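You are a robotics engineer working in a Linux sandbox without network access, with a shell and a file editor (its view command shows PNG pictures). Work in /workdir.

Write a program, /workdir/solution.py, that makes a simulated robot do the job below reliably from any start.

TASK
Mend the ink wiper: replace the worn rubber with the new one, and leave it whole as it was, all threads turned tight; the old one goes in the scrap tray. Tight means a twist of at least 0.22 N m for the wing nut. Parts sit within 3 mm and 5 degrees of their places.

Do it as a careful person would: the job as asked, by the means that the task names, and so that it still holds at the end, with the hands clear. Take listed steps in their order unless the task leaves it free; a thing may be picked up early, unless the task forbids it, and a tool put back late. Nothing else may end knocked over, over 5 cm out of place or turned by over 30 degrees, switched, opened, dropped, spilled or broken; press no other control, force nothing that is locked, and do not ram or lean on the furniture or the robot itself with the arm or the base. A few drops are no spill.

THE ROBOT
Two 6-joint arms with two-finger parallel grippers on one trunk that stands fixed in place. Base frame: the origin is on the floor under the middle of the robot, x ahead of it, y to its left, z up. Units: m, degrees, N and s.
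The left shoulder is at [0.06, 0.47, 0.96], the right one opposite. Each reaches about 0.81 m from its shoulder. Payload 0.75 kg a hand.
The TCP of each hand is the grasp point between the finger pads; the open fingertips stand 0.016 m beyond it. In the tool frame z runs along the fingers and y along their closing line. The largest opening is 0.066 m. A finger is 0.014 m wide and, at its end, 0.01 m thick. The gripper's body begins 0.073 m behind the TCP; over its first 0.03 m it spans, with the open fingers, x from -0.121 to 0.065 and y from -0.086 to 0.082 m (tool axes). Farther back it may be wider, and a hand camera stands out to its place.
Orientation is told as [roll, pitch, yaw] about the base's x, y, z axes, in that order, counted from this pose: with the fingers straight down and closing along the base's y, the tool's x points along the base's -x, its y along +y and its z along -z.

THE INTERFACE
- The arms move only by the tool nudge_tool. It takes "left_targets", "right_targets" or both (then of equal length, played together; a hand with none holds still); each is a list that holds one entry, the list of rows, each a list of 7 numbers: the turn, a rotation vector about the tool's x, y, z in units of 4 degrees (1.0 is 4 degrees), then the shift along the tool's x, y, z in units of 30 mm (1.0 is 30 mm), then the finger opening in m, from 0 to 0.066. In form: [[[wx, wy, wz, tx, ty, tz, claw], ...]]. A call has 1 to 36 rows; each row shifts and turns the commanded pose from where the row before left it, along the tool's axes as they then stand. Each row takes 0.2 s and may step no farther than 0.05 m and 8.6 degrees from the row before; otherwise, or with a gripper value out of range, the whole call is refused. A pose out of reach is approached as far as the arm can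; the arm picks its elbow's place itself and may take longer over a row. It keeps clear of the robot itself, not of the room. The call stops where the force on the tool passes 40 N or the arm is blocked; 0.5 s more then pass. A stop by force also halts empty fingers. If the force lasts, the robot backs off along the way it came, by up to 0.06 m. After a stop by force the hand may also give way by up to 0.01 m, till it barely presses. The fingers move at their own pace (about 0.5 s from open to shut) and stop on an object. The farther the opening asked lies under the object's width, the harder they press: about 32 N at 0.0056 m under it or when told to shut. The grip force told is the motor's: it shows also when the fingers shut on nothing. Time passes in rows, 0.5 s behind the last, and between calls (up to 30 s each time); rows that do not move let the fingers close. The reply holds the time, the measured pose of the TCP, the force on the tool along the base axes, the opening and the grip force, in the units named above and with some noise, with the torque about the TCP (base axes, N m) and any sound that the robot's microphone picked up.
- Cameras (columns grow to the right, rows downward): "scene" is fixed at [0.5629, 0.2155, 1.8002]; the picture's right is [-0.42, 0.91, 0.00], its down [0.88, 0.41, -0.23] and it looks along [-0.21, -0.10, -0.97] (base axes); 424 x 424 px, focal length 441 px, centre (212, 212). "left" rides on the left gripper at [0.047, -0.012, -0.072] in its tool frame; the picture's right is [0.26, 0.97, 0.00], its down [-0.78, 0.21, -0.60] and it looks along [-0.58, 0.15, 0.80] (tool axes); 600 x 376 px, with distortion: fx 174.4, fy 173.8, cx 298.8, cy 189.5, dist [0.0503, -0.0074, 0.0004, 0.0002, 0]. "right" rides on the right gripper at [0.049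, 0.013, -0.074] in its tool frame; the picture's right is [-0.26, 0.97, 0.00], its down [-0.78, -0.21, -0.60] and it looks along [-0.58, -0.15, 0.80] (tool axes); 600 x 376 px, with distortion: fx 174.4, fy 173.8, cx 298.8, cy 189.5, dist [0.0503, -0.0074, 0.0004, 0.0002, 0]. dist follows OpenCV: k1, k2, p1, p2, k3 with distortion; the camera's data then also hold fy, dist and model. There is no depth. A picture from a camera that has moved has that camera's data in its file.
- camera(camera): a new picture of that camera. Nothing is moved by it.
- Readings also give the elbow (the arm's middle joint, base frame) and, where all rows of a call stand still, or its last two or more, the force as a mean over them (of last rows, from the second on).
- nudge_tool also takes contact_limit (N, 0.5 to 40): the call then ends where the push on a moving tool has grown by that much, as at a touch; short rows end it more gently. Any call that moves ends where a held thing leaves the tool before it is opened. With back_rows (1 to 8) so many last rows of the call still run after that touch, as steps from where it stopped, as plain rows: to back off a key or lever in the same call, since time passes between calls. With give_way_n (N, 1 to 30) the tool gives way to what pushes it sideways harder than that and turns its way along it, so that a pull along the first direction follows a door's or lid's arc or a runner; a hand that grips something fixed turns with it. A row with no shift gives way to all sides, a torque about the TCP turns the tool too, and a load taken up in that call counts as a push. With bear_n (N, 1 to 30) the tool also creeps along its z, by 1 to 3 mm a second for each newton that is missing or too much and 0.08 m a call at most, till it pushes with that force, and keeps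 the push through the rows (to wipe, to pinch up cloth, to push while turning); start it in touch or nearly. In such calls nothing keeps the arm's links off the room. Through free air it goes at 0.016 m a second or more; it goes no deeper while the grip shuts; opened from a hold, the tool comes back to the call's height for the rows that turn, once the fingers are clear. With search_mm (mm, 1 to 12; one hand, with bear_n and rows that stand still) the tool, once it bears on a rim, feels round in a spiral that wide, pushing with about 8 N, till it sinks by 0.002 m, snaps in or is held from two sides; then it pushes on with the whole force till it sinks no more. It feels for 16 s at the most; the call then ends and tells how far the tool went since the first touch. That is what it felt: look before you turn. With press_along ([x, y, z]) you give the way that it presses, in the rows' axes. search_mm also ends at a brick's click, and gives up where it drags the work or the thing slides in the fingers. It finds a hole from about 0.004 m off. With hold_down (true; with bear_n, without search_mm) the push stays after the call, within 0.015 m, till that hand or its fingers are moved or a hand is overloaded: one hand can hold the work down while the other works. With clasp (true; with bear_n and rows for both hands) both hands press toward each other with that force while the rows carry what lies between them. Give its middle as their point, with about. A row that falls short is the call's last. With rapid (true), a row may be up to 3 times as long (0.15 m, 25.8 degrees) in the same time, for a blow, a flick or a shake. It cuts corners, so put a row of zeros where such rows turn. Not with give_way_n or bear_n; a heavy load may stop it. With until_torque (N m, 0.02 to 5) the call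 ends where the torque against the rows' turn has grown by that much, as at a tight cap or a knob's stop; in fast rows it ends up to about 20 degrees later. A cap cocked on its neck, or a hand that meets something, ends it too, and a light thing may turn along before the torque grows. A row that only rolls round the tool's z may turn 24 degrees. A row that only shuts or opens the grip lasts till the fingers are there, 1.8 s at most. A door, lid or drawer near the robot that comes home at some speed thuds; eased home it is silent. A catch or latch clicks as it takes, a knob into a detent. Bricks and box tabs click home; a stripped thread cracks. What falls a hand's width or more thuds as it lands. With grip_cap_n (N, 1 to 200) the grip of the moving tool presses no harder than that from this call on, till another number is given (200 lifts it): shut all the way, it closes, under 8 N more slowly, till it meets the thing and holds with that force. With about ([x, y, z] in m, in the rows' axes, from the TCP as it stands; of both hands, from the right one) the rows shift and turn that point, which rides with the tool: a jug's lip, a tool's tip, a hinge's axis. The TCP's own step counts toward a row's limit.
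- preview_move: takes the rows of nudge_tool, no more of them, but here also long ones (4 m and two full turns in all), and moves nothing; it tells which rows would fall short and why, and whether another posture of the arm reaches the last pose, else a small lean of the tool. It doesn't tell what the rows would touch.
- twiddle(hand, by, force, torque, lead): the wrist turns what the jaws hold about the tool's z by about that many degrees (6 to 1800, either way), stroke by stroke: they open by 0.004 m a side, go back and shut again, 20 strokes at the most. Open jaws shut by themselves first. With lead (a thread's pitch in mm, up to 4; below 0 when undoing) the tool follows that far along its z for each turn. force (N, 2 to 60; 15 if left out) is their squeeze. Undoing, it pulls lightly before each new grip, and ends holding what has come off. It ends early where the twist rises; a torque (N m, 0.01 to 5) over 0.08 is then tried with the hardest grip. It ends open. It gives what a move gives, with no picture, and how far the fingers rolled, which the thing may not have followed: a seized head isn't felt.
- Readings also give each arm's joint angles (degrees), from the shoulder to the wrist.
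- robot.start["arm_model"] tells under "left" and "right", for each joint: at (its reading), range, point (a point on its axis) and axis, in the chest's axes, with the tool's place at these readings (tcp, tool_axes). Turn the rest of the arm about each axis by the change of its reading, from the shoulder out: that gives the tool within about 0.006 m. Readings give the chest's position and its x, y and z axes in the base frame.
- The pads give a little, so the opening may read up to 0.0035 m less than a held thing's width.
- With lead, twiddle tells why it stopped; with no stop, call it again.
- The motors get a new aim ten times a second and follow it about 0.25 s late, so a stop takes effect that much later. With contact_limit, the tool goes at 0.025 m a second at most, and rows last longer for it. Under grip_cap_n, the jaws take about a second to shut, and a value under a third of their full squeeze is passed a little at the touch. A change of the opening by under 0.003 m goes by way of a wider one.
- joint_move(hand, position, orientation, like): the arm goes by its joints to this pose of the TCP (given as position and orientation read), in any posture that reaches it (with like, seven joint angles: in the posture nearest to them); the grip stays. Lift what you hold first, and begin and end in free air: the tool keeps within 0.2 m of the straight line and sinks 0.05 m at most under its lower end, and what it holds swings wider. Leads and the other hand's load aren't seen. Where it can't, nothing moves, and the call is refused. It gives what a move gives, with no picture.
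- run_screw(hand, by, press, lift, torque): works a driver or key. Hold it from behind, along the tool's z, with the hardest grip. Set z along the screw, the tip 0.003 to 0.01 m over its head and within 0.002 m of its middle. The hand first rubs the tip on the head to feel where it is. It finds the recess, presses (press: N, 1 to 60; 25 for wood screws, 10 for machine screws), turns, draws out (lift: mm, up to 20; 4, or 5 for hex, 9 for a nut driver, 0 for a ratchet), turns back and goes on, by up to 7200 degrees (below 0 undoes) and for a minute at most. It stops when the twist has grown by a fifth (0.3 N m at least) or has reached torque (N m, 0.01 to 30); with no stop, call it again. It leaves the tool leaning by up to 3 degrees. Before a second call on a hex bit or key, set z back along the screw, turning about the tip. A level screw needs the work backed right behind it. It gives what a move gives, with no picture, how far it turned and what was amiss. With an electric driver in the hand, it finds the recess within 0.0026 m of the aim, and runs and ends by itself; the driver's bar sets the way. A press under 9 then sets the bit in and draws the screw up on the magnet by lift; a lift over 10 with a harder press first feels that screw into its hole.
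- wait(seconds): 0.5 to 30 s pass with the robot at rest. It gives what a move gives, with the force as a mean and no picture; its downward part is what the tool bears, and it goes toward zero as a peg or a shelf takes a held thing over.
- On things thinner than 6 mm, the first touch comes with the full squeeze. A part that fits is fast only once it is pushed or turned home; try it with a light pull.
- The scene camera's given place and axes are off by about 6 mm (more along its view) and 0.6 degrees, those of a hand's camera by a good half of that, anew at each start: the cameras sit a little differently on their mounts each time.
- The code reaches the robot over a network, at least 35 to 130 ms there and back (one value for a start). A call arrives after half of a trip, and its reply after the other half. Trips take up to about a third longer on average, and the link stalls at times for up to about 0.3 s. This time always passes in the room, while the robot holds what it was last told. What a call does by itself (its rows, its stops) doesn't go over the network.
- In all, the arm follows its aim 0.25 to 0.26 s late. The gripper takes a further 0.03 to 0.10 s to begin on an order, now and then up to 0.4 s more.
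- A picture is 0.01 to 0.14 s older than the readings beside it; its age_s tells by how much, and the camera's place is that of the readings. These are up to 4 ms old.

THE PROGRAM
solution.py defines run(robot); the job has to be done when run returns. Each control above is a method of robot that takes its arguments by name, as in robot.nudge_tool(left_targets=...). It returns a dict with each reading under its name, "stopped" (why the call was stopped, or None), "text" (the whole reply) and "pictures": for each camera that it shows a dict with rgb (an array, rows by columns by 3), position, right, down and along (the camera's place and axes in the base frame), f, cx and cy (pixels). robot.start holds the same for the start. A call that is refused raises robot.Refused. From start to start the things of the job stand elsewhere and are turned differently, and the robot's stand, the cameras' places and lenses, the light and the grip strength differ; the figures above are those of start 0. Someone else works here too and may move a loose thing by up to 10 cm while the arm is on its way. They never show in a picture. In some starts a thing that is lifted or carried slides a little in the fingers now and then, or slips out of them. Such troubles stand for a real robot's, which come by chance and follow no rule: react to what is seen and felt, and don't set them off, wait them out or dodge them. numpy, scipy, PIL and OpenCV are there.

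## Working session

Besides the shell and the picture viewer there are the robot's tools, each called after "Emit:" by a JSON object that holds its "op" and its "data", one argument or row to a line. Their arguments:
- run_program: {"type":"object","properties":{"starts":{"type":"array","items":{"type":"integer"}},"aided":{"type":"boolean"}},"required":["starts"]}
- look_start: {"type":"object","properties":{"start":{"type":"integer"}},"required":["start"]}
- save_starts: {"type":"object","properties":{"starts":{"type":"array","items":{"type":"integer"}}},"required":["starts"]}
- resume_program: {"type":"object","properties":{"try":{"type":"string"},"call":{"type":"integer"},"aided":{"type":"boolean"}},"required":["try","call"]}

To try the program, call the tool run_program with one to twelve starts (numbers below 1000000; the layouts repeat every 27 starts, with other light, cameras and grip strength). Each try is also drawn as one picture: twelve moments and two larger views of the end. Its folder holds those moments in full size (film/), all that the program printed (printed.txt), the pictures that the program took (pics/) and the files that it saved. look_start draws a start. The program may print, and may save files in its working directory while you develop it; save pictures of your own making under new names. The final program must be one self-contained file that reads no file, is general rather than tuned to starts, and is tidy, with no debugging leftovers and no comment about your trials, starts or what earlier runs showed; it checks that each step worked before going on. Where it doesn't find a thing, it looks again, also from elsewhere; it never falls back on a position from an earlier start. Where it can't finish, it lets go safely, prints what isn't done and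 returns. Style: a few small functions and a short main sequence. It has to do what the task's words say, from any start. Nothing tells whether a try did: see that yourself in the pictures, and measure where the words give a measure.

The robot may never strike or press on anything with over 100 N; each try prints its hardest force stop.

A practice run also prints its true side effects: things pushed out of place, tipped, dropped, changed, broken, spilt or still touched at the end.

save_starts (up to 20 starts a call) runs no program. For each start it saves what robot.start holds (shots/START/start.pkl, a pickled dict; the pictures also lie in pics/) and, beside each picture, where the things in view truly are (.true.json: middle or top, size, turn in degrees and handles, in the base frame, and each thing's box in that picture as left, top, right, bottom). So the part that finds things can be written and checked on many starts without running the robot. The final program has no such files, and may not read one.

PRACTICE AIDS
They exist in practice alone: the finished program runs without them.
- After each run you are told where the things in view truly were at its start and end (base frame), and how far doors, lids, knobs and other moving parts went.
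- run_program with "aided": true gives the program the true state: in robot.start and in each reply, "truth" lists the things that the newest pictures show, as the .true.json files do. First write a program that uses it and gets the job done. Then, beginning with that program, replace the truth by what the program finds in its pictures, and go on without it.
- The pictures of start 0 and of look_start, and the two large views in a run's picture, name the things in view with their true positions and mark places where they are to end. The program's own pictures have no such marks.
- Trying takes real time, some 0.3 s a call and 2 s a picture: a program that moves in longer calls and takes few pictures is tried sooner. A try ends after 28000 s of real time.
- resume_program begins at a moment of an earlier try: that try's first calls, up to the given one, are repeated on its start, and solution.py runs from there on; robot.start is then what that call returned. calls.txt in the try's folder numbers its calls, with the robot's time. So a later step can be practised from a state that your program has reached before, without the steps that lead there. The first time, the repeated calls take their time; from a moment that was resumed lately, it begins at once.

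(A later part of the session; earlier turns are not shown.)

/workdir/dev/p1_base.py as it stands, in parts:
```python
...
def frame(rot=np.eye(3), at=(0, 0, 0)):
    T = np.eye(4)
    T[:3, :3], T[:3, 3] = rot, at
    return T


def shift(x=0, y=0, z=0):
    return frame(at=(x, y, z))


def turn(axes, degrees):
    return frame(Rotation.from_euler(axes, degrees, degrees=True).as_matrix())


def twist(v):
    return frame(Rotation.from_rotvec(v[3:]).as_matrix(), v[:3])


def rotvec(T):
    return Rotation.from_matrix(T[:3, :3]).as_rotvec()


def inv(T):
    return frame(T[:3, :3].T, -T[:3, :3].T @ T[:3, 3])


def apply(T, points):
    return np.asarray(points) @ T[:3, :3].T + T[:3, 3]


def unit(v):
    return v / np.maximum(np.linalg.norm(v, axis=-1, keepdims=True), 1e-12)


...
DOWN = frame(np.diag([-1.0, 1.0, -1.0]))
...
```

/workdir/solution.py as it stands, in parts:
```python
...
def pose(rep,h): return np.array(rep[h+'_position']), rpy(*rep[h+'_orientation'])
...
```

```bash
cd /workdir; cat dev/an10.py; cat dev/fing.py | head -80; cat shots/0/pics/*scene*.true.json | head -c 3500
```

```text
exec(open('dbg.py').read())
from scipy.optimize import least_squares
CAL=pickle.load(open('cal.pkl','rb'))
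names='x0 x1 z bx c0y c1x c1y y0 yb ws'.split()
p=np.array([-2,8,16,-11,.4,14.7,6.8,0,0,0.])/1000
def samples(p,w):
    x0,x1,z,bx,c0y,c1x,c1y,y0,yb,ws=p; P=[];D=[];O=[]
    w=w*(1+ws/.066)
    for s in (-1,1):
        y=w/2
        for a,b,o,n,t0 in [((x0+.0012,y+y0,z),(x1-.0012,y+y0,z),(0,0,1),8,0),((x0,y+y0,z),(bx,y+yb,-.04),(-1,0,0),24,.04),((x1,y+c0y,z),(c1x,y+c1y,-.010),(1,0,0),14,.08)]:
            a=np.array(a)*[1,s,1];b=np.array(b)*[1,s,1]
            P.append(a+(b-a)*np.linspace(t0,1,n)[:,None]);D.append(np.tile(unit(b-a),(n,1)));O.append(np.tile(o,(n,1)))
    return np.vstack(P),np.vstack(D),np.vstack(O)
def measure(v,M,p,w,reach):
    v.pose=M; P,D,O=samples(p,w); uv,n=across(v,P,D); n*=np.sign(((v.pixels(P+1e-4*O)-uv)*n).sum(1))[:,None]
    off,met=snap(v,uv,n,np.tile([70.,70,70],(len(P),1)),reach)
    q=uv+n*off[:,None]; met&=sample(v.rgb,q-2.5*n).max(1)<120
    if w<.03: met&=np.tile(np.r_[np.ones(8),np.zeros(24),np.ones(14)],2)>0 
    return q,n,met
cams=[]
for (s,h),L in CAL.items():
    M=inv(L[0][1])@View(L[0][0]).pose; good=[l for l in L if l[4]>.65]
    cams.append(dict(n=(s,h),M0=M,x=np.zeros(6),V=[(View(l[0]),l[2]) for l in L],G=good,W=good[0][1]@M@good[0][3]))
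def cres(c,p,x,u,obs):
    M=c['M0']@twist(x); out=[]
    for (v,w),(q,n,met) in zip(c['V'],obs):
        v.pose=M; out.append(((v.pixels(samples(p,w)[0])-q)*n).sum(1)*met)
    W=c['W']@twist(u)
    return np.concatenate(out),np.concatenate([six(inv(W)@l[1]@M@l[3])/.3*2 for l in c['G']]+[x/[.004,.004,.006,.006,.006,.006]*2])
for it,reach in enumerate((12,10,8,6,4,3,2,2,2)):
    N=len(p); H=np.eye(N+12*len(cams))*1e-3; g=np.zeros(len(H)); H[:N,:N]+=np.eye(N)*(1e12 if it<3 else 1e4); al=[]
    for k,c in enumerate(cams):
        obs=[measure(v,c['M0']@twist(c['x']),p,w,reach) for v,w in c['V']]
        z=np.r_[p,c['x'],np.zeros(6)]; f=lambda z:np.concatenate(cres(c,z[:N],z[N:N+6],z[N+6:],obs)); r=f(z); ne=len(cres(c,p,c['x'],np.zeros(6),obs)[0])
        J=np.stack([(f(z+d)-r)/1e-7 for d in 1e-7*np.eye(len(z))],1); w=np.ones(len(r)); w[:ne]=4/(1+(r[:ne]/(reach/4))**2)**2; w[ne:-6]=1/(1+(r[ne:-6]/4)**2)
        idx=np.r_[np.arange(N),N+12*k+np.arange(12)]; H[np.ix_(idx,idx)]+=J.T@(J*w[:,None]); g[idx]+=J.T@(w*r); al.append(r[:ne]); c['r']=r[ne:-6].reshape(-1,6)*.15
    d=-np.linalg.solve(H,g); p=p+d[:N]
    for k,c in enumerate(cams): c['x']=c['x']+d[N+12*k:N+12*k+6]; c['W']=c['W']@twist(d[N+12*k+6:N+12*k+12])
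    e=np.concatenate(al); print(dict(zip(names,np.round(p*1000,2).tolist())),np.median(abs(e[e!=0])).round(3))
for c,a in zip(cams,al): print(c['n'],(c['M0']@twist(c['x']))[:3,3]*1000,np.degrees(c['x'][3:]),np.median(abs(a[a!=0])).round(2),np.sqrt((c['r']**2).mean(0)))
pickle.dump([(c['n'],c['M0']@twist(c['x'])) for c in cams],open('mounts.pkl','wb'))
import pickle,glob,sys; from vis0 import *; from kin import rpy
from scipy.optimize import least_squares
np.set_printoptions(suppress=True,linewidth=200,precision=2)
def nominal(h):
    s=1 if h=='left' else -1
    R=np.array([[.2575*s,.9663,0],[-.7765,.207*s,-.596],[-.5765,.1535*s,.803]]).T
    return frame(Rot.from_matrix(R).as_matrix(),[.0484,-.0128*s,-.074])
# params mm: tipx0,tipx1,tipz, Bx (x at z=-45), C0y, C1x, C1y (z=-20), cylx,cylz,cylr
def lines(p,w,cam):
    x0,x1,z,bx,c0y,c1x,c1y,cx,cz,cr=np.array(p)/1000
    out=[]
    for s in (-1,1):
        y=s*w/2
        out+=[((x0+.001,y,z),(x1-.001,y,z),(0,0,1),6),((x0,y,z),(bx,y,-.04),(-1,0,0),24),((x1,y+s*c0y,z),(c1x,y+s*c1y,-.012),(1,0,0),16)]
    return out
def samples(p,w,cam):
    P=[];D=[];O=[];L=[]
    for k,(a,b,o,n) in enumerate(lines(p,w,cam)):
        a=np.array(a);b=np.array(b)
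        for t in np.linspace(.06,1,n) if k%3 else np.linspace(0,1,n):
            P.append(a+(b-a)*t);D.append((b-a)/np.linalg.norm(b-a));O.append(o);L.append(k)
    return np.array(P),np.array(D),np.array(O,float),np.array(L)
def measure(v,M,p,w,reach):
    P,D,O,L=samples(p,w,M[:3,3]); C=inv(M)
    uv=v.proj(app(C,P)); t=v.proj(app(C,P+D*1e-4))-uv; t/=np.linalg.norm(t,axis=1)[:,None]; n=np.c_[t[:,1],-t[:,0]]
    n*=np.sign(((v.proj(app(C,P+O*1e-4))-uv)*n).sum(1))[:,None]
    s=np.arange(-reach-1,reach+1.01,.25); q=uv[:,None]+n[:,None]*s[None,:,None]
    g=v.rgb.max(2); prof=map_coordinates(g,[q[...,1],q[...,0]],order=1,mode='nearest')
    d=(prof[:,8:]-prof[:,:-8]); rel=d/(prof[:,:-8]+20); s=s[4:-4]
    k=np.argmax(rel*np.exp(-.5*(s/reach)**2),1)
    # refine on the linear gradient
    off=[]
    for i,kk in enumerate(k):
        a=max(kk-3,0); j=a+np.argmax(d[i,a:kk+5]); j=min(max(j,2),len(s)-3)
        y0,y1,y2=d[i,j-2],d[i,j],d[i,j+2]; off.append(s[j]+np.clip(.25*(y0-y2)/min(y0-2*y1+y2,-1e-6),-.4,.4))
    ok=(rel[np.arange(len(k)),k]>.25)&(uv[:,1]<370)
    return uv+n*np.array(off)[:,None],n,ok,L
def fit(v,M0,p,w,x=None):
    x=np.zeros(6) if x is None else x
    for reach in (14,10,6,4,2.5,2):
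        M=M0@step(x); q,n,ok,L=measure(v,M,p,w,reach)
        def res(x):
            M=M0@step(x); P=samples(p,w,M[:3,3])[0]
            return np.r_[(((v.proj(app(inv(M),P))-q)*n).sum(1)*ok),x[:3]/[.005,.005,.01]*.3,x[3:]/.008*.3]
        r=least_squares(res,x,loss='soft_l1',f_scale=reach/8,x_scale=[.001]*3+[.01]*3); x=r.x
    return x,(q,n,ok,L),r.fun[:-6][ok]
if __name__=='__main__':
    data=[]
    for s in range(27):
        d=pickle.load(open(f'../shots/{s}/start.pkl','rb'))
        for h in ('left','right'): data.append((f'{s}{h[0]}',h,View(d['pictures'][h]),d[h+'_width']))
    log=pickle.load(open('../runs/006_start10/log.pkl','rb'))
    for rep,r in log[:4]: data.append(('10l','left',View(r['pictures']['left']),rep['left_width']))
    p=np.array([-5+3,5+3,16,-6,1,22,8,0,0,0.])
    names=sorted(set(d[0] for d in data)); X={n:np.zeros(6) for n in names}
    for it in range(4):
        obs=[]
        for nm,h,v,w in data:
            x,o,r=fit(v,nominal(h),p,w,X[nm] if it>1 else None); X[nm]=x; obs.append(o)
        def res(z):
            pp=np.r_[z[:7],p[7:]]; out=[]; XX=z[7:].reshape(-1,6)/1000
            for (nm,h,v,w),(q,n,ok,L) in zip(data,obs):
                M=nominal(h)@step(XX[names.index(nm)]); P=samples(pp,w,M[:3,3])[0]
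                out.append(((v.proj(app(inv(M),P))-q)*n).sum(1)*ok)
            out.append((XX/[.003,.003,.006,.006,.006,.006]*1.0).ravel()); return np.concatenate(out)
        from scipy.sparse import lil_matrix
        z=np.r_[p[:7],np.concatenate([X[n] for n in names])*1000]; N=len(obs[0][2]); S=lil_matrix((len(res(z)),len(z)))
        for i,d in enumerate(data):
            k=names.index(d[0]); S[i*N:(i+1)*N,:7]=1; S[i*N:(i+1)*N,7+6*k:13+6*k]=1
        for k in range(6*len(names)): S[len(data)*N+k,7+k]=1
        r=least_squares(res,z,jac_sparsity=S,loss='soft_l1',f_scale=.3,max_nfev=25,x_scale='jac'); p[:7]=r.x[:7]
        for k,n in enumerate(names): X[n]=r.x[7+6*k:13+6*k]/1000
        e=r.fun[:len(data)*N]; print(p,'median err',np.median(abs(e[e!=0])),flush=True)
    A=np.array([X[n] for n in names])*1000; print(A.mean(0),A.std(0))
    E=r.fun[:len(data)*N].reshape(len(data),N)
    print('per sample mean',np.array([np.median(c[c!=0]) if (c!=0).any() else 0 for c in E.T]))
    for i,d in enumerate(data[::4]): print(d[0],X[d[0]]*1000,np.median(abs(E[i*4][E[i*4]!=0])).round(2),(E[i*4]!=0).sum())
    pickle.dump((p,X),open('fing.pkl','wb'))
{"time_s": 0.0, "things": [{"name": "wiper handle", "centre": [0.492, 0.048, 0.767], "size": [0.18, 0.075, 0.033], "yaw": -92.0, "tilt": 0, "foot_top_z": [0.75, 0.783], "box": [114, 240, 197, 293]}, {"name": "new rubber", "centre": [0.415, 0.43, 0.771], "size": [0.18, 0.05, 0.008], "yaw": -156.0, "tilt": 8, "foot_top_z": [0.758, 0.784], "box": [307, 260, 335, 341]}, {"name": "clamp bar", "centre": [0.469, 0.049, 0.772], "size": [0.18, 0.026, 0.008], "yaw": -92.0, "tilt": 0, "foot_top_z": [0.768, 0.776], "box": [123, 230, 197, 275]}, {"name": "wing nut", "centre": [0.471, 0.104, 0.785], "size": [0.034, 0.015, 0.019], "yaw": -92.0, "tilt":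 0, "foot_top_z": [0.776, 0.795], "box": [173, 258, 187, 266]}, {"name": "wing nut", "centre": [0.467, -0.006, 0.785], "size": [0.034, 0.015, 0.019], "yaw": -92.0, "tilt": 0, "foot_top_z": [0.776, 0.795], "box": [131, 237, 145, 245]}, {"name": "worn rubber", "centre": [0.458, 0.05, 0.764], "size": [0.18, 0.05, 0.008], "yaw": -92.0, "tilt": 0, "foot_top_z": [0.76, 0.768], "box": [125, 222, 201, 276]}, {"name": "tray", "top": [0.466, -0.15, 0.754], "size": [0.104, 0.224], "yaw": -83.0}, {"name": "scrap tray", "centre": [0.466, -0.15, 0.765], "size": [0.11, 0.23, 0.03], "yaw": -83.0, "tilt": 0, "foot_top_z": [0.75, 0.78], "box": [45, 166, 123, 269]}, {"name": "spares board", "centre": [0.417, 0.368, 0.759], "size": [0.22, 0.16, 0.018], "yaw": -93.0, "tilt": 0, "foot_top_z": [0.75, 0.768], "box": [236, 238, 351, 344]}]}
```

View /workdir/start0/pics/000_scene.png

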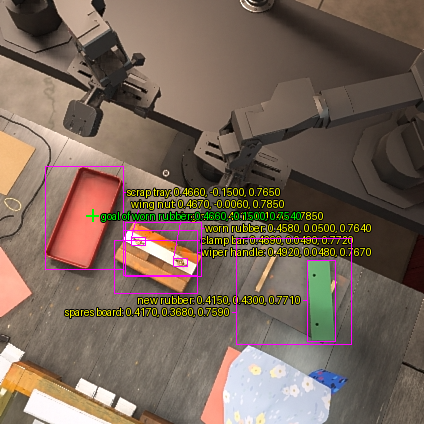

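```bash
cd /workdir/dev; cat > p3_arm.py <<'EOF'
# ---------------------------------------------------------------- the arms

OPEN = .066
JOINTS = [0, 1, 3, 4, 5, 6]
PLAY = np.radians([.17, .8, .5, .03, .3, .2])  # how far a command must lead each joint before it moves
SAG = np.radians([0, 1, .3, 0, .2, 0])


def blend(A, B, part):
    return frame(A[:3, :3] @ Rotation.from_rotvec(part * rotvec(inv(A) @ B)).as_matrix(),
                 A[:3, 3] + part * (B[:3, 3] - A[:3, 3]))


class Arm:
    """One arm: its kinematics, its latest readings, and moves that take up the play of its joints."""

    def __init__(self, robot, side):
        self.robot, self.side = robot, side
        model = robot.start['arm_model'][side]
        chest = frame(np.transpose(robot.start['chest axes']), robot.start['chest position'])
        self.rest = np.radians(model['at'])[JOINTS]
        self.limits = np.radians([model['range'][j] for j in JOINTS]).T
        self.points = apply(chest, np.array(model['point'])[JOINTS])
        self.axes = unit(np.array(model['axis'])[JOINTS] @ chest[:3, :3].T)
        self.tool = chest @ frame(Rotation.from_matrix(np.transpose(model['tool_axes'])).as_matrix(), model['tcp'])
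        self.lead, self.opening = np.zeros(6), OPEN
        self.note(robot.start)

    def forward(self, q):
        """The tool's pose at these joint angles, and its Jacobian."""
        T, lines = np.eye(4), []
        for point, axis, change in zip(self.points, self.axes, q - self.rest):
            lines.append((apply(T, point), T[:3, :3] @ axis))
            T = T @ shift(*point) @ twist(np.r_[0, 0, 0, axis * change]) @ shift(*-point)
        T = T @ self.tool
        points, axes = np.swapaxes(lines, 0, 1)
        return T, np.c_[np.cross(axes, T[:3, 3] - points), axes].T

    def solve(self, pose, q):
        """The joint angles for a pose, found from q on; None if it is out of reach."""
        for _ in range(40):
            T, jacobian = self.forward(q)
            miss = np.r_[pose[:3, 3] - T[:3, 3], rotvec(pose @ inv(T))]
            if np.abs(miss).max() < 1e-5:
                return q
            step = np.linalg.solve(jacobian.T @ jacobian + 1e-6 * np.eye(6), jacobian.T @ miss)
            q = q + step * min(1, .3 / np.abs(step).max())
        return None

    def note(self, reply):
        self.reply, side = reply, self.side
        self.pose = shift(*reply[side + '_position']) @ turn('xyz', reply[side + '_orientation']) @ DOWN
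        self.width, self.force = reply[side + '_width'], np.array(reply[side + '_wrist_force'])
        told = np.radians(reply[side + '_joint angles'])[JOINTS]
        solved = self.solve(self.pose, told)
        self.q = told if solved is None else solved

    def send(self, aims, openings, **options):
        """Command a chain of poses, of which the first is the present command."""
        steps = [inv(a) @ b for a, b in zip(aims, aims[1:])]
        rows = [[*(np.degrees(rotvec(s)) / 4).tolist(), *(s[:3, 3] / .03).tolist(), float(w)]
                for s, w in zip(steps, openings)]
        for first in range(0, len(rows), 36):
            self.note(self.robot.nudge_tool(**{self.side + '_targets': [rows[first:first + 36]]}, **options))
            if self.reply['stopped']:
                break
        self.opening = openings[-1]
EOF
cat > e6.py <<'EOF'
import pickle
def run(robot):
    log=[]
    for side,s in (('left',1),('right',-1)):
        a=Arm(robot,side); q=a.q.copy()
        print(np.degrees(a.limits).round())
        def to(nq,n):
            nonlocal q
            aims=[a.forward(q+(nq-q)*k/n)[0] for k in range(n+1)]
            a.send(aims+[aims[-1]]*2,[OPEN]*(n+2)); q=nq
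            log.append((side,r,q.copy(),a.q.copy(),a.force,a.pose))
        for r in (.36,.46,.54,.585):
            T=shift(.06+r*.9,s*(.47-r*.436),.9)@DOWN
            q0=a.solve(T,q); to(q0,14)
            d=np.radians([1.5,1.8,-2,1.5,2,2])
            for k in (1,-1,1,-1): to(q0+k*d,3)
            for k in (-.5,0,.5,.6,.7,.8,.9,1): to(q0+k*d,1)
        to(a.solve(shift(.3,s*.4,1.0)@DOWN,q),14)
    pickle.dump(log,open('log.pkl','wb'))
EOF
cat > mk.sh <<'EOF'
#!/bin/bash
cd /workdir/dev; out=../solution.py; : > $out
for f in "$@"; do cat $f >> $out; printf '\n\n' >> $out; done
python -m py_compile $out
EOF
chmod +x mk.sh; ./mk.sh p1_base.py p3_arm.py e6.py
```

```text
(no output)
```

Emit:
{"op": "run_program", "data": {
  "starts": [0,1,3],
  "aided": true
}}

```text
start 0: the program ran to its end; ended at 166 s after 106 calls; force stops 0; side effects: none; picture: runs/008_start0/film.png
truly, at the start (base frame, m): wiper handle middle [0.492, 0.048, 0.767], turned -92.0 degrees; new rubber middle [0.415, 0.43, 0.771], turned -156.0 degrees; clamp bar middle [0.469, 0.049, 0.772], turned -92.0 degrees; wing nut middle [0.471, 0.104, 0.785], turned -92.0 degrees; wing nut middle [0.467, -0.006, 0.785], turned -92.0 degrees; worn rubber middle [0.458, 0.05, 0.764], turned -92.0 degrees; tray top [0.466, -0.15, 0.754], turned -83.0 degrees; scrap tray middle [0.466, -0.15, 0.765], turned -83.0 degrees; spares board middle [0.417, 0.368, 0.759], turned -93.0 degrees
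truly, at the end (base frame, m): wiper handle middle [0.492, 0.048, 0.767], turned -92.0 degrees; new rubber middle [0.415, 0.43, 0.771], turned -156.0 degrees; clamp bar middle [0.469, 0.049, 0.772], turned -92.0 degrees; wing nut middle [0.471, 0.104, 0.785], turned -92.0 degrees; wing nut middle [0.467, -0.006, 0.785], turned -92.0 degrees; worn rubber middle [0.458, 0.05, 0.764], turned -92.0 degrees; tray top [0.466, -0.15, 0.754], turned -83.0 degrees; spares board middle [0.417, 0.368, 0.759], turned -93.0 degrees; cardboard sheet middle [0.425, -0.49, 0.752], turned -90.0 degrees; masking tape wad middle [0.482, -0.465, 0.758], turned -115.0 degrees; rubber band middle [0.508, -0.331, 0.751], turned -90.0 degrees; rubber band middle [0.53, -0.405, 0.754], turned -90.0 degrees; rubber band middle [0.532, -0.401, 0.752], turned -90.0 degrees; bottle cap middle [0.604, -0.503, 0.89], turned -162.0 degrees; rubber band middle [0.539, -0.4, 0.755], turned -90.0 degrees; rubber band middle [0.538, -0.399, 0.751], turned -90.0 degrees
[[-175. -104.    2. -175. -105. -175.]
 [ 175.   70.  178.  175.  126.  175.]]
[[-175. -104.    2. -175. -105. -175.]
 [ 175.   70.  178.  175.  126.  175.]]

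start 1: the program ran to its end; ended at 162 s after 106 calls; force stops 0; side effects: none; picture: runs/008_start1/film.png
truly, at the start (base frame, m): wiper handle middle [0.432, 0.018, 0.767], turned -35.0 degrees; new rubber middle [0.289, 0.233, 0.769], turned -122.0 degrees; clamp bar middle [0.418, -0.002, 0.772], turned -35.0 degrees; wing nut middle [0.373, 0.03, 0.785], turned -35.0 degrees; wing nut middle [0.463, -0.033, 0.785], turned -35.0 degrees; worn rubber middle [0.412, -0.011, 0.764], turned -35.0 degrees; tray top [0.351, -0.257, 0.754], turned -104.0 degrees; scrap tray middle [0.351, -0.257, 0.765], turned -104.0 degrees; spares board middle [0.333, 0.253, 0.759], turned -103.0 degrees; rubber band middle [0.408, -0.431, 0.751], turned -90.0 degrees; cord offcut middle [0.461, -0.432, 0.752]; jar lid middle [0.514, -0.476, 0.813], turned -90.0 degrees; lead connector middle [0.688, -0.289, 0.755], turned 95.0 degrees; plastic sleeve middle [0.748, -0.024, 0.84]; plastic sleeve middle [0.749, -0.024, 0.84]; sleeve block middle [0.75, -0.025, 0.837], turned -88.0 degrees
truly, at the end (base frame, m): wiper handle middle [0.432, 0.018, 0.767], turned -35.0 degrees; new rubber middle [0.289, 0.233, 0.769], turned -122.0 degrees; clamp bar middle [0.418, -0.002, 0.772], turned -35.0 degrees; wing nut middle [0.373, 0.03, 0.785], turned -35.0 degrees; wing nut middle [0.463, -0.033, 0.785], turned -35.0 degrees; worn rubber middle [0.412, -0.011, 0.764], turned -35.0 degrees; tray top [0.351, -0.257, 0.754], turned -104.0 degrees; rubber band middle [0.408, -0.431, 0.751], turned -90.0 degrees; spares board middle [0.333, 0.253, 0.759], turned -103.0 degrees; scrap tray middle [0.351, -0.257, 0.765], turned -104.0 degrees; jar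 lid middle [0.514, -0.476, 0.813], turned -90.0 degrees; cord offcut middle [0.461, -0.432, 0.752]; rubber band middle [0.43, -0.505, 0.754], turned -90.0 degrees; rubber band middle [0.432, -0.501, 0.752], turned -90.0 degrees; rubber band middle [0.439, -0.5, 0.755], turned -90.0 degrees; rubber band middle [0.438, -0.499, 0.751], turned -90.0 degrees
[[-175. -104.    2. -175. -105. -175.]
 [ 175.   70.  178.  175.  126.  175.]]
[[-175. -104.    2. -175. -105. -175.]
 [ 175.   70.  178.  175.  126.  175.]]

start 3: the program ran to its end; ended at 170 s after 106 calls; force stops 0; side effects: none; picture: runs/008_start3/film.png
truly, at the start (base frame, m): wiper handle middle [0.406, 0.033, 0.767], turned -75.0 degrees; new rubber middle [0.418, 0.33, 0.772], turned -117.0 degrees; clamp bar middle [0.383, 0.027, 0.772], turned -75.0 degrees; wing nut middle [0.369, 0.08, 0.785], turned -75.0 degrees; wing nut middle [0.397, -0.026, 0.785], turned -75.0 degrees; worn rubber middle [0.372, 0.024, 0.764], turned -75.0 degrees; tray top [0.43, -0.169, 0.754], turned -77.0 degrees; spares board middle [0.405, 0.332, 0.759], turned -85.0 degrees; scrap tray middle [0.43, -0.169, 0.765], turned -77.0 degrees; foam offcut middle [0.635, 0.344, 0.752]; flowered cloth middle [0.643, 0.411, 0.753]; cloth scrap middle [0.526, 0.508, 0.751]; rubber band middle [0.458, -0.331, 0.751], turned -90.0 degrees
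truly, at the end (base frame, m): wiper handle middle [0.406, 0.033, 0.767], turned -75.0 degrees; new rubber middle [0.418, 0.33, 0.772], turned -117.0 degrees; clamp bar middle [0.383, 0.027, 0.772], turned -75.0 degrees; wing nut middle [0.369, 0.08, 0.785], turned -75.0 degrees; wing nut middle [0.397, -0.026, 0.785], turned -75.0 degrees; worn rubber middle [0.372, 0.024, 0.764], turned -75.0 degrees; tray top [0.43, -0.169, 0.754], turned -77.0 degrees; cardboard sheet middle [0.375, -0.49, 0.752], turned -90.0 degrees; spares board middle [0.405, 0.332, 0.759], turned -85.0 degrees; masking tape wad middle [0.432, -0.465, 0.758], turned -115.0 degrees; bottle cap middle [0.554, -0.503, 0.89], turned -162.0 degrees; rubber band middle [0.458, -0.331, 0.751], turned -90.0 degrees; rubber band middle [0.48, -0.405, 0.754], turned -90.0 degrees; rubber band middle [0.482, -0.401, 0.752], turned -90.0 degrees; rubber band middle [0.489, -0.4, 0.755], turned -90.0 degrees; rubber band middle [0.488, -0.399, 0.751], turned -90.0 degrees
[[-175. -104.    2. -175. -105. -175.]
 [ 175.   70.  178.  175.  126.  175.]]
[[-175. -104.    2. -175. -105. -175.]
 [ 175.   70.  178.  175.  126.  175.]]
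```

```bash
cd /workdir/dev; cat > an11.py <<'EOF'
exec(open('dbg.py').read())
for s in (0,1,3):
    log=pickle.load(open(f'../runs/008_start{s}/log.pkl','rb'))
    for side in ('left','right'):
        for r in (.36,.46,.54,.585):
            L=[l for l in log if l[0]==side and l[1]==r]
            e=np.degrees([l[3]-l[2] for l in L]); sg=np.array([1,1,-1,1,1,1])
            print(s,side,r,'half',sg*(e[[2,4]].mean(0)-e[[1,3]].mean(0))/2,'mid',e[1:5].mean(0))
        if s==0: print(e[:13]); 
EOF
python an11.py
```

```text
0 left 0.36 half [0.13 0.72 0.54 0.24 0.35 0.17] mid [-0.06  0.2   0.1   0.51 -0.   -0.36]
0 left 0.46 half [0.07 0.73 0.32 0.19 0.24 0.13] mid [-0.04  0.48 -0.06  0.49  0.13 -0.18]
0 left 0.54 half [0.09 0.97 0.46 0.14 0.36 0.21] mid [ 0.08  0.83 -0.33  0.3   0.3  -0.05]
0 left 0.585 half [ 0.06  0.67 -0.08  0.22 -0.01  0.27] mid [-0.03  2.28 -2.87  0.41  1.66  0.06]
[[ 0.1   1.43 -2.73  0.54  1.49  0.17]
 [-0.15  2.24 -4.05  0.26  2.26 -0.14]
 [ 0.08  3.12 -3.02  0.46  1.85  0.47]
 [-0.03  0.96 -1.85  0.12  1.07 -0.28]
 [-0.04  2.79 -2.55  0.78  1.44  0.19]
 [-0.09  1.89 -2.05  0.16  1.22 -0.2 ]
 [-0.16  1.16 -1.28  0.22  0.79  0.06]
 [ 0.05  1.36 -2.71 -0.02  1.44 -0.09]
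 [-0.1   1.49 -2.95  0.33  1.67 -0.2 ]
 [-0.13  1.46 -3.05  0.18  1.62 -0.28]
 [-0.05  1.98 -3.98  0.22  2.2  -0.3 ]
 [-0.17  2.24 -2.62  0.28  1.42  0.02]
 [-0.13  2.09 -2.35  0.13  1.12 -0.09]]
0 right 0.36 half [0.05 0.59 0.43 0.17 0.2  0.05] mid [ 0.05  0.21  0.14  0.68 -0.18 -0.32]
0 right 0.46 half [0.08 0.81 0.59 0.15 0.4  0.  ] mid [-0.1   0.31  0.17  0.62 -0.1  -0.35]
0 right 0.54 half [-0.    0.94  0.5   0.29  0.23  0.04] mid [-0.16  0.73 -0.09  0.68  0.07 -0.31]
0 right 0.585 half [-0.02  0.86 -0.03  0.17  0.11  0.18] mid [-0.04  2.05 -2.34  0.76  1.28  0.21]
[[ 0.07  0.48 -0.67  0.67  0.42  0.06]
 [-0.12  1.5  -2.76  0.58  1.44 -0.07]
 [-0.05  2.82 -2.01  1.03  1.42  0.4 ]
 [ 0.08  0.88 -1.97  0.62  0.9   0.13]
 [-0.07  3.01 -2.61  0.82  1.37  0.36]
 [-0.06  1.4  -0.01  0.48 -0.37  0.07]
 [-0.06  1.31 -2.75  0.54  1.4  -0.09]
 [ 0.06  0.69 -1.33  0.47  0.81 -0.01]
 [-0.08  0.63 -1.17  0.6   0.61 -0.06]
 [-0.17  0.86 -1.53  0.49  0.65 -0.19]
 [-0.22  1.11 -2.14  0.62  0.91 -0.13]
 [-0.11  3.47 -7.01  0.5   3.68  0.02]
 [-0.22  2.67 -4.18  0.63  2.23 -0.15]]
1 left 0.36 half [0.06 0.69 0.36 0.23 0.19 0.16] mid [ 0.02  0.16  0.16  0.5  -0.17 -0.18]
1 left 0.46 half [-0.    0.74  0.2   0.27 -0.02 -0.02] mid [-0.    0.39  0.14  0.32 -0.03 -0.09]
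1 left 0.54 half [ 0.02  0.81  0.18  0.19 -0.    0.15] mid [-0.11  0.75 -0.2   0.44  0.19 -0.19]
1 left 0.585 half [ 0.03  0.41 -0.65  0.12 -0.29  0.31] mid [-0.04  1.99 -2.46  0.42  1.33 -0.01]
1 right 0.36 half [0.04 0.6  0.32 0.2  0.05 0.18] mid [-0.11  0.08  0.07  0.39  0.02 -0.33]
1 right 0.46 half [0.08 0.71 0.43 0.13 0.23 0.03] mid [-0.13  0.24  0.2   0.38 -0.11 -0.26]
1 right 0.54 half [0.06 0.93 0.53 0.12 0.23 0.11] mid [-0.04  0.7  -0.32  0.32  0.15 -0.05]
1 right 0.585 half [-0.01  0.26 -0.92  0.14 -0.43  0.04] mid [-0.13  1.95 -2.66  0.4   1.46 -0.07]
3 left 0.36 half [0.06 0.63 0.37 0.27 0.09 0.07] mid [-0.12  0.09  0.2   0.29 -0.07 -0.24]
3 left 0.46 half [0.04 0.8  0.49 0.19 0.27 0.08] mid [-0.03  0.32  0.2   0.21 -0.01 -0.05]
3 left 0.54 half [0.1  0.9  0.44 0.12 0.19 0.23] mid [-0.1   0.69 -0.18  0.24  0.21 -0.08]
3 left 0.585 half [-0.    0.97  0.42  0.13  0.34  0.06] mid [-0.14  1.83 -2.24  0.29  1.35 -0.17]
3 right 0.36 half [0.01 0.59 0.3  0.28 0.1  0.07] mid [-0.07  0.21  0.21  0.87 -0.08 -0.45]
3 right 0.46 half [0.02 0.89 0.48 0.2  0.38 0.1 ] mid [-0.06  0.39  0.31  0.72 -0.16 -0.21]
3 right 0.54 half [0.02 0.85 0.25 0.2  0.11 0.08] mid [-0.15  0.66  0.16  0.72 -0.14 -0.3 ]
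3 right 0.585 half [-0.04  0.57 -0.31  0.21 -0.15  0.22] mid [-0.07  1.62 -1.62  0.71  0.89  0.02]
```

```bash
cd /workdir/dev; cat > an11.py <<'EOF'
exec(open('dbg.py').read())
for s in (0,3):
    log=pickle.load(open(f'../runs/008_start{s}/log.pkl','rb'))
    for side in ('left',):
        for r in (.36,.54):
            L=[l for l in log if l[0]==side and l[1]==r]
            print(s,r)
            for l in L: print(np.degrees(l[2]-L[0][2]),np.degrees(l[3]-L[0][2]),np.degrees(l[3]-l[2]),l[4])
EOF
python an11.py; head -c 1500 ../runs/008_start0/calls.txt; cat e3.py | head -40
```

```text
0 0.36
[0. 0. 0. 0. 0. 0.] [-0.42 -0.27 -0.46  0.52  0.29 -0.78] [-0.42 -0.27 -0.46  0.52  0.29 -0.78] [ 0.7 -0.1  2. ]
[ 1.5  1.8 -2.   1.5  2.   2. ] [ 1.14  1.38 -1.57  1.87  1.81  1.15] [-0.36 -0.42  0.43  0.37 -0.19 -0.85] [-5.3  2.4 -0.4]
[-1.5 -1.8  2.  -1.5 -2.  -2. ] [-1.32 -1.01  1.69 -0.72 -1.83 -1.95] [ 0.18  0.79 -0.31  0.78  0.17  0.05] [ 5.5 -3.   0. ]
[ 1.5  1.8 -2.   1.5  2.   2. ] [ 1.48  1.17 -1.16  1.68  1.47  1.77] [-0.02 -0.63  0.84  0.18 -0.53 -0.23] [-4.4  3.3 -1.4]
[-1.5 -1.8  2.  -1.5 -2.  -2. ] [-1.53 -0.75  1.42 -0.78 -1.47 -2.42] [-0.03  1.05 -0.58  0.72  0.53 -0.42] [ 5.6 -2.5 -1.1]
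[-0.75 -0.9   1.   -0.75 -1.   -1.  ] [-0.83 -0.82  1.49 -0.64 -1.41 -1.4 ] [-0.08  0.08  0.49  0.11 -0.41 -0.4 ] [-1.4  1.9 -2.5]
[0. 0. 0. 0. 0. 0.] [-0.16 -0.53  0.58  0.52 -0.26 -0.32] [-0.16 -0.53  0.58  0.52 -0.26 -0.32] [-4.1  2.  -1.1]
[ 0.75  0.9  -1.    0.75  1.    1.  ] [ 0.52  0.31 -0.33  1.18  0.51  0.54] [-0.23 -0.59  0.67  0.43 -0.49 -0.46] [-5.2  2.8 -0.4]
[ 0.9   1.08 -1.2   0.9   1.2   1.2 ] [ 0.7   0.7  -0.89  1.44  1.12  0.61] [-0.2  -0.38  0.31  0.54 -0.08 -0.59] [-4.9  2.3  0.1]
[ 1.05  1.26 -1.4   1.05  1.4   1.4 ] [ 0.89  0.79 -0.92  1.44  1.07  0.7 ] [-0.16 -0.47  0.48  0.39 -0.33 -0.7 ] [-3.5  1.7 -0.1]
[ 1.2   1.44 -1.6   1.2   1.6   1.6 ] [ 1.2   0.94 -1.07  1.46  1.26  1.59] [-0.   -0.5   0.53  0.26 -0.34 -0.01] [-4.1  2.1 -1. ]
[ 1.35  1.62 -1.8   1.35  1.8   1.8 ] [ 1.18  1.18 -1.38  1.67  1.68  1.59] [-0.17 -0.44  0.42  0.32 -0.12 -0.21] [-5.   2.8 -1.8]
[ 1.5  1.8 -2.   1.5  2.   2. ] [ 1.37  1.25 -1.38  1.67  1.62  1.57] [-0.13 -0.55  0.62  0.17 -0.38 -0.43] [-4.4  2.6  0.2]
0 0.54
[0. 0. 0. 0. 0. 0.] [-0.01 -0.01  0.01  0.63  0.15 -0.3 ] [-0.01 -0.01  0.01  0.63  0.15 -0.3 ] [-2.6  1.2  1.1]
[ 1.5  1.8 -2.   1.5  2.   2. ] [ 1.46  1.82 -2.09  1.75  2.06  1.65] [-0.04  0.02 -0.09  0.25  0.06 -0.35] [-6.2  4.  -1.3]
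[-1.5 -1.8  2.  -1.5 -2.  -2. ] [-1.28  0.12  1.03 -1.13 -1.2  -1.78] [ 0.22  1.92 -0.97  0.37  0.8   0.22] [11.7 -5.6 -0.4]
[ 1.5  1.8 -2.   1.5  2.   2. ] [ 1.54  1.5  -1.67  1.57  1.83  1.84] [ 0.04 -0.3   0.33  0.07 -0.17 -0.16] [-5.8  2.4  0. ]
[-1.5 -1.8  2.  -1.5 -2.  -2. ] [-1.38 -0.13  1.38 -0.99 -1.48 -1.9 ] [ 0.12  1.67 -0.62  0.51  0.52  0.1 ] [ 8.7 -5.1 -0.1]
[-0.75 -0.9   1.   -0.75 -1.   -1.  ] [-0.83 -0.16  0.97 -0.46 -0.6  -1.16] [-0.08  0.74 -0.03  0.29  0.4  -0.16] [-4.3  1.9 -1.8]
[0. 0. 0. 0. 0. 0.] [-0.2  -0.05 -0.09  0.32  0.11 -0.14] [-0.2  -0.05 -0.09  0.32  0.11 -0.14] [-7.5  4.8  0.5]
[ 0.75  0.9  -1.    0.75  1.    1.  ] [ 0.78  0.92 -1.17  0.9   1.15  0.65] [ 0.03  0.02 -0.17  0.15  0.15 -0.35] [-9.3  4.3 -0.4]
[ 0.9   1.08 -1.2   0.9   1.2   1.2 ] [ 0.81  1.04 -1.39  0.95  1.33  0.79] [-0.09 -0.04 -0.19  0.05  0.13 -0.41] [-3.3  2.4  1.3]
[ 1.05  1.26 -1.4   1.05  1.4   1.4 ] [ 0.78  1.16 -1.24  1.5   1.23  1.19] [-0.27 -0.1   0.16  0.45 -0.17 -0.21] [-8.9  4.3 -0.7]
[ 1.2   1.44 -1.6   1.2   1.6   1.6 ] [ 1.15  1.44 -1.73  1.47  1.78  1.47] [-0.05  0.   -0.13  0.27  0.18 -0.13] [-9.   4.8 -1.4]
[ 1.35  1.62 -1.8   1.35  1.8   1.8 ] [ 1.25  1.54 -1.79  1.61  1.78  1.65] [-0.1  -0.08  0.01  0.26 -0.02 -0.15] [-1.   0.6  1.3]
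[ 1.5  1.8 -2.   1.5  2.   2. ] [ 1.28  2.08 -2.58  1.8   2.62  1.67] [-0.22  0.28 -0.58  0.3   0.62 -0.33] [-1.5  1.6  1.3]
3 0.36
[0. 0. 0. 0. 0. 0.] [ 0.2   0.85 -0.4   0.04  0.32  0.18] [ 0.2   0.85 -0.4   0.04  0.32  0.18] [ 6.6 -4.2 -1.2]
[ 1.5  1.8 -2.   1.5  2.   2. ] [ 1.34  1.3  -1.49  1.43  1.91  1.76] [-0.16 -0.5   0.51 -0.07 -0.09 -0.24] [-5.   2.3 -0.2]
[-1.5 -1.8  2.  -1.5 -2.  -2. ] [-1.45 -1.08  1.81 -1.13 -1.94 -2.06] [ 0.05  0.72 -0.19  0.37  0.06 -0.06] [ 6.2 -3.1 -1.7]
[ 1.5  1.8 -2.   1.5  2.   2. ] [ 1.29  1.22 -1.37  1.63  1.77  1.62] [-0.21 -0.58  0.63  0.13 -0.23 -0.38] [-4.   2.4 -0.3]
[-1.5 -1.8  2.  -1.5 -2.  -2. ] [-1.66 -1.07  1.84 -0.76 -2.01 -2.27] [-0.16  0.73 -0.16  0.74 -0.01 -0.27] [ 6.6 -3.1 -0.6]
[-0.75 -0.9   1.   -0.75 -1.   -1.  ] [-1.09 -1.03  1.57 -0.49 -1.23 -1.54] [-0.34 -0.13  0.57  0.26 -0.23 -0.54] [-3.7  1.3 -0.9]
[0. 0. 0. 0. 0. 0.] [-0.16 -0.62  0.74 -0.05 -0.44 -0.14] [-0.16 -0.62  0.74 -0.05 -0.44 -0.14] [-4.4  2.6 -0.8]
[ 0.75  0.9  -1.    0.75  1.    1.  ] [ 0.62  0.25 -0.21  0.67  0.67  0.79] [-0.13 -0.65  0.79 -0.08 -0.33 -0.21] [-4.1  2.8 -0.6]
[ 0.9   1.08 -1.2   0.9   1.2   1.2 ] [ 0.7   0.55 -0.66  1.04  1.22  1.  ] [-0.2  -0.53  0.54  0.14  0.02 -0.2 ] [-6.1  2.3 -0.4]
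[ 1.05  1.26 -1.4   1.05  1.4   1.4 ] [ 0.76  0.6  -0.68  1.04  1.2   0.96] [-0.29 -0.66  0.72 -0.01 -0.2  -0.44] [-5.3  2.1 -0.8]
[ 1.2   1.44 -1.6   1.2   1.6   1.6 ] [ 0.96  0.99 -1.16  1.35  1.59  1.02] [-0.24 -0.45  0.44  0.15 -0.01 -0.58] [-5.7  3.5 -0.3]
[ 1.35  1.62 -1.8   1.35  1.8   1.8 ] [ 1.24  1.02 -1.22  1.35  1.61  1.29] [-0.11 -0.6   0.58  0.   -0.19 -0.51] [-5.1  3.2 -1.3]
[ 1.5  1.8 -2.   1.5  2.   2. ] [ 1.19  1.15 -1.32  1.77  1.85  1.35] [-0.31 -0.65  0.68  0.27 -0.15 -0.65] [-4.6  3.5 -1. ]
3 0.54
[0. 0. 0. 0. 0. 0.] [ 0.1  -0.34  0.57  0.23 -0.24  0.16] [ 0.1  -0.34  0.57  0.23 -0.24  0.16] [-9.9  4.7 -2.1]
[ 1.5  1.8 -2.   1.5  2.   2. ] [ 1.26  1.65 -1.84  1.71  2.13  1.65] [-0.24 -0.15  0.16  0.21  0.13 -0.35] [-10.1   5.3  -1.2]
[-1.5 -1.8  2.  -1.5 -2.  -2. ] [-1.5  -0.29  1.49 -1.21 -1.65 -1.88] [-0.    1.51 -0.51  0.29  0.35  0.12] [10.1 -5.9  0.2]
[ 1.5  1.8 -2.   1.5  2.   2. ] [ 1.34  1.54 -1.64  1.53  1.91  1.74] [-0.16 -0.26  0.36  0.03 -0.09 -0.26] [-9.8  5.2 -0.9]
[-1.5 -1.8  2.  -1.5 -2.  -2. ] [-1.51 -0.13  1.27 -1.07 -1.55 -1.82] [-0.01  1.67 -0.73  0.43  0.45  0.18] [11.5 -4.8  0.8]
[-0.75 -0.9   1.   -0.75 -1.   -1.  ] [-0.96 -0.18  1.37 -0.5  -1.3  -1.37] [-0.21  0.72  0.37  0.25 -0.3  -0.37] [-0.1  0.  -2.5]
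[0. 0. 0. 0. 0. 0.] [-0.15 -0.2   0.76  0.22 -0.34 -0.29] [-0.15 -0.2   0.76  0.22 -0.34 -0.29] [-7.8  4.1 -1.3]
[ 0.75  0.9  -1.    0.75  1.    1.  ] [ 0.71  0.53 -0.39  0.82  0.8   0.79] [-0.04 -0.37  0.61  0.07 -0.2  -0.21] [-10.7   4.7  -0.5]
[ 0.9   1.08 -1.2   0.9   1.2   1.2 ] [ 0.71  0.55 -0.36  0.91  0.7   0.78] [-0.19 -0.53  0.84  0.01 -0.5  -0.42] [-4.2  2.4  0.9]
[ 1.05  1.26 -1.4   1.05  1.4   1.4 ] [ 0.74  1.   -1.12  1.18  1.54  0.89] [-0.31 -0.26  0.28  0.13  0.14 -0.51] [-9.4  5.3 -1.3]
[ 1.2   1.44 -1.6   1.2   1.6   1.6 ] [ 1.    1.27 -1.45  1.38  1.72  1.42] [-0.2  -0.17  0.15  0.18  0.12 -0.18] [-5.9  2.7 -0.7]
[ 1.35  1.62 -1.8   1.35  1.8   1.8 ] [ 1.19  1.24 -1.42  1.38  1.71  1.72] [-0.16 -0.38  0.38  0.03 -0.09 -0.08] [-5.7  2.8  0.2]
[ 1.5  1.8 -2.   1.5  2.   2. ] [ 1.29  1.66 -1.83  1.62  2.16  1.79] [-0.21 -0.14  0.17  0.12  0.16 -0.21] [-10.    6.4  -1.3]
1 3.8 s nudge_tool
2 5.4 s nudge_tool
3 7.0 s nudge_tool
4 8.7 s nudge_tool
5 10.3 s nudge_tool
6 11.5 s nudge_tool
7 12.8 s nudge_tool
8 14.0 s nudge_tool
9 15.2 s nudge_tool
10 16.4 s nudge_tool
11 17.6 s nudge_tool
12 18.8 s nudge_tool
13 20.0 s nudge_tool
14 23.8 s nudge_tool
15 25.4 s nudge_tool
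16 27.0 s nudge_tool
17 28.6 s nudge_tool
18 30.2 s nudge_tool
19 31.4 s nudge_tool
20 32.6 s nudge_tool
21 33.8 s nudge_tool
22 35.0 s nudge_tool
23 36.2 s nudge_tool
24 37.4 s nudge_tool
25 38.6 s nudge_tool
26 39.8 s nudge_tool
27 43.6 s nudge_tool
28 45.2 s nudge_tool
29 46.9 s nudge_tool
30 48.5 s nudge_tool
31 50.0 s nudge_tool
32 51.2 s nudge_tool
33 52.4 s nudge_tool
34 53.7 s nudge_tool
35 54.9 s nudge_tool
36 56.0 s nudge_tool
37 57.2 s nudge_tool
38 58.5 s nudge_tool
39 59.6 s nudge_tool
40 63.5 s nudge_tool
41 65.1 s nudge_tool
42 66.7 s nudge_tool
43 68.3 s nudge_tool
44 69.9 s nudge_tool
45 71.1 s nudge_tool
46 72.3 s nudge_tool
47 73.5 s nudge_tool
48 74.7 s nudge_tool
49 75.9 s nudge_tool
50 77.1 s nudge_tool
51 78.3 s nudge_tool
52 79.5 s nudge_tool
53 83.3 s nudge_tool
54 87.1 s nudge_tool
55 88.7 s nudge_tool
56 90.3 s nudge_tool
57 91.9 s nudge_tool
58 93.5 s nudge_tool
59 94.7 s nudge_tool
60 95.9 s nudge_tool
61 97.1 s nudge_tool
62 98.3 s nudge_tool
63 99.5 s nudge_tool
64 100.7 s nudge_tool
65 101.9 s nudge_tool
66 103.1 s nudge_tool
67 106.9 s nudge_tool
68 108.5 s nudge_tool
69 110.1 s nudge_tool
70 111.7 s nudge_tool
71 113.3 s nudge_tool
72 114.5 s nuddef run(robot):
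    rep=robot.start
    h='left'
    log=[]
    base=np.array([0.40,0.22,0.87])
    cmd=base.copy()
    def out(tag):
        p,R=pose(rep,h)
        log.append((cmd.copy(),{k:v for k,v in rep.items() if k not in('pictures','truth')}))
        print(f"{tag:16s}",np.round((cmd-base)*1000,1),np.round((p-cmd)*1000,1),rep[h+'_orientation'],np.round(rep[h+'_wrist_force']))
    def step(d,n=1,z=0,**k):
        nonlocal rep,cmd
        t=R0.T@np.array(d)/1000/0.03/n
        cmd=cmd+np.array(d)/1000
        rep=robot.nudge_tool(**{h+'_targets':[[[0,0,0,*map(float,t),0.066]]*n+[[0,0,0,0,0,0,0.066]]*z]},**k)
        out(f'{d} n{n}')
    rep=robot.joint_move(hand=h,position=list(base),orientation=[0,0,0]); print(rep['text']); out('jm')
    for ax in (2,0,1):
        e=np.eye(3)[ax]
        for i in range(6): step((e*2).tolist())
        for i in range(12): step((-e*2).tolist())
        for i in range(6): step((e*2).tolist())
    for d in ([0,0,-20],[0,0,20],[0,0,-20],[0,0,20],[20,0,0],[-20,0,0],[0,20,0],[0,-20,0]):
        step(d,n=1)
    for d in ([0,0,-20],[0,0,20],[0,0,-20],[0,0,20],[20,0,0],[-20,0,0],[0,20,0],[0,-20,0]):
        step(d,n=10)
    pickle.dump((robot.start['arm_model'],log),open('log.pkl','wb'))
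```

```bash
cd /workdir/dev; cat > e7.py <<'EOF'
import pickle
np.set_printoptions(suppress=True,linewidth=200,precision=2)
def run(robot):
    a=Arm(robot,'left'); T=shift(.45,.2,.9)@DOWN; P=a.pose
    a.send([blend(P,T,k/10) for k in range(11)]+[T]*3,[OPEN]*13)
    q0=a.q.copy(); p0=a.pose[:3,3]
    def out(tag): print(f'{tag:10s}',a.reply['t'],np.degrees(a.q-q0),(a.pose[:3,3]-p0)*1000,a.force)
    for i in range(3): a.note(robot.wait(seconds=1)); out('wait')
    for i in range(4): a.send([T,T],[OPEN]); out('zero')
    for i in range(2): a.send([T]*11,[OPEN]*10); out('zero10')
    for i in range(6): a.send([T,T@shift(1e-5*(-1)**i)],[OPEN]); out('tiny')
    for i in range(6): a.send([T,T@shift(z=2e-4)],[OPEN]); out('0.2mm')
    for i in range(6): a.send([T,T@shift(z=2e-4),T@shift(z=2e-4),T@shift(z=2e-4)],[OPEN]*3); out('0.2mm+z')
    for i in range(6): a.send([T,T@turn('z',10*(-1)**i)],[OPEN]); out('roll')
    for i in range(4): a.send([T,T],[.03+.01*i]); out('grip')
    for i in range(6): a.send([T@shift(z=2e-4*k) for k in range(11)],[OPEN]*10); out('2mm/10')
    for i in range(4): a.note(robot.nudge_tool(left_targets=[[[0,0,0,0,0,.002/.03,OPEN]]],contact_limit=20)); out('2mm cl')
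    print(a.reply['text'])
EOF
./mk.sh p1_base.py p3_arm.py e7.py
```

```text
(no output)
```

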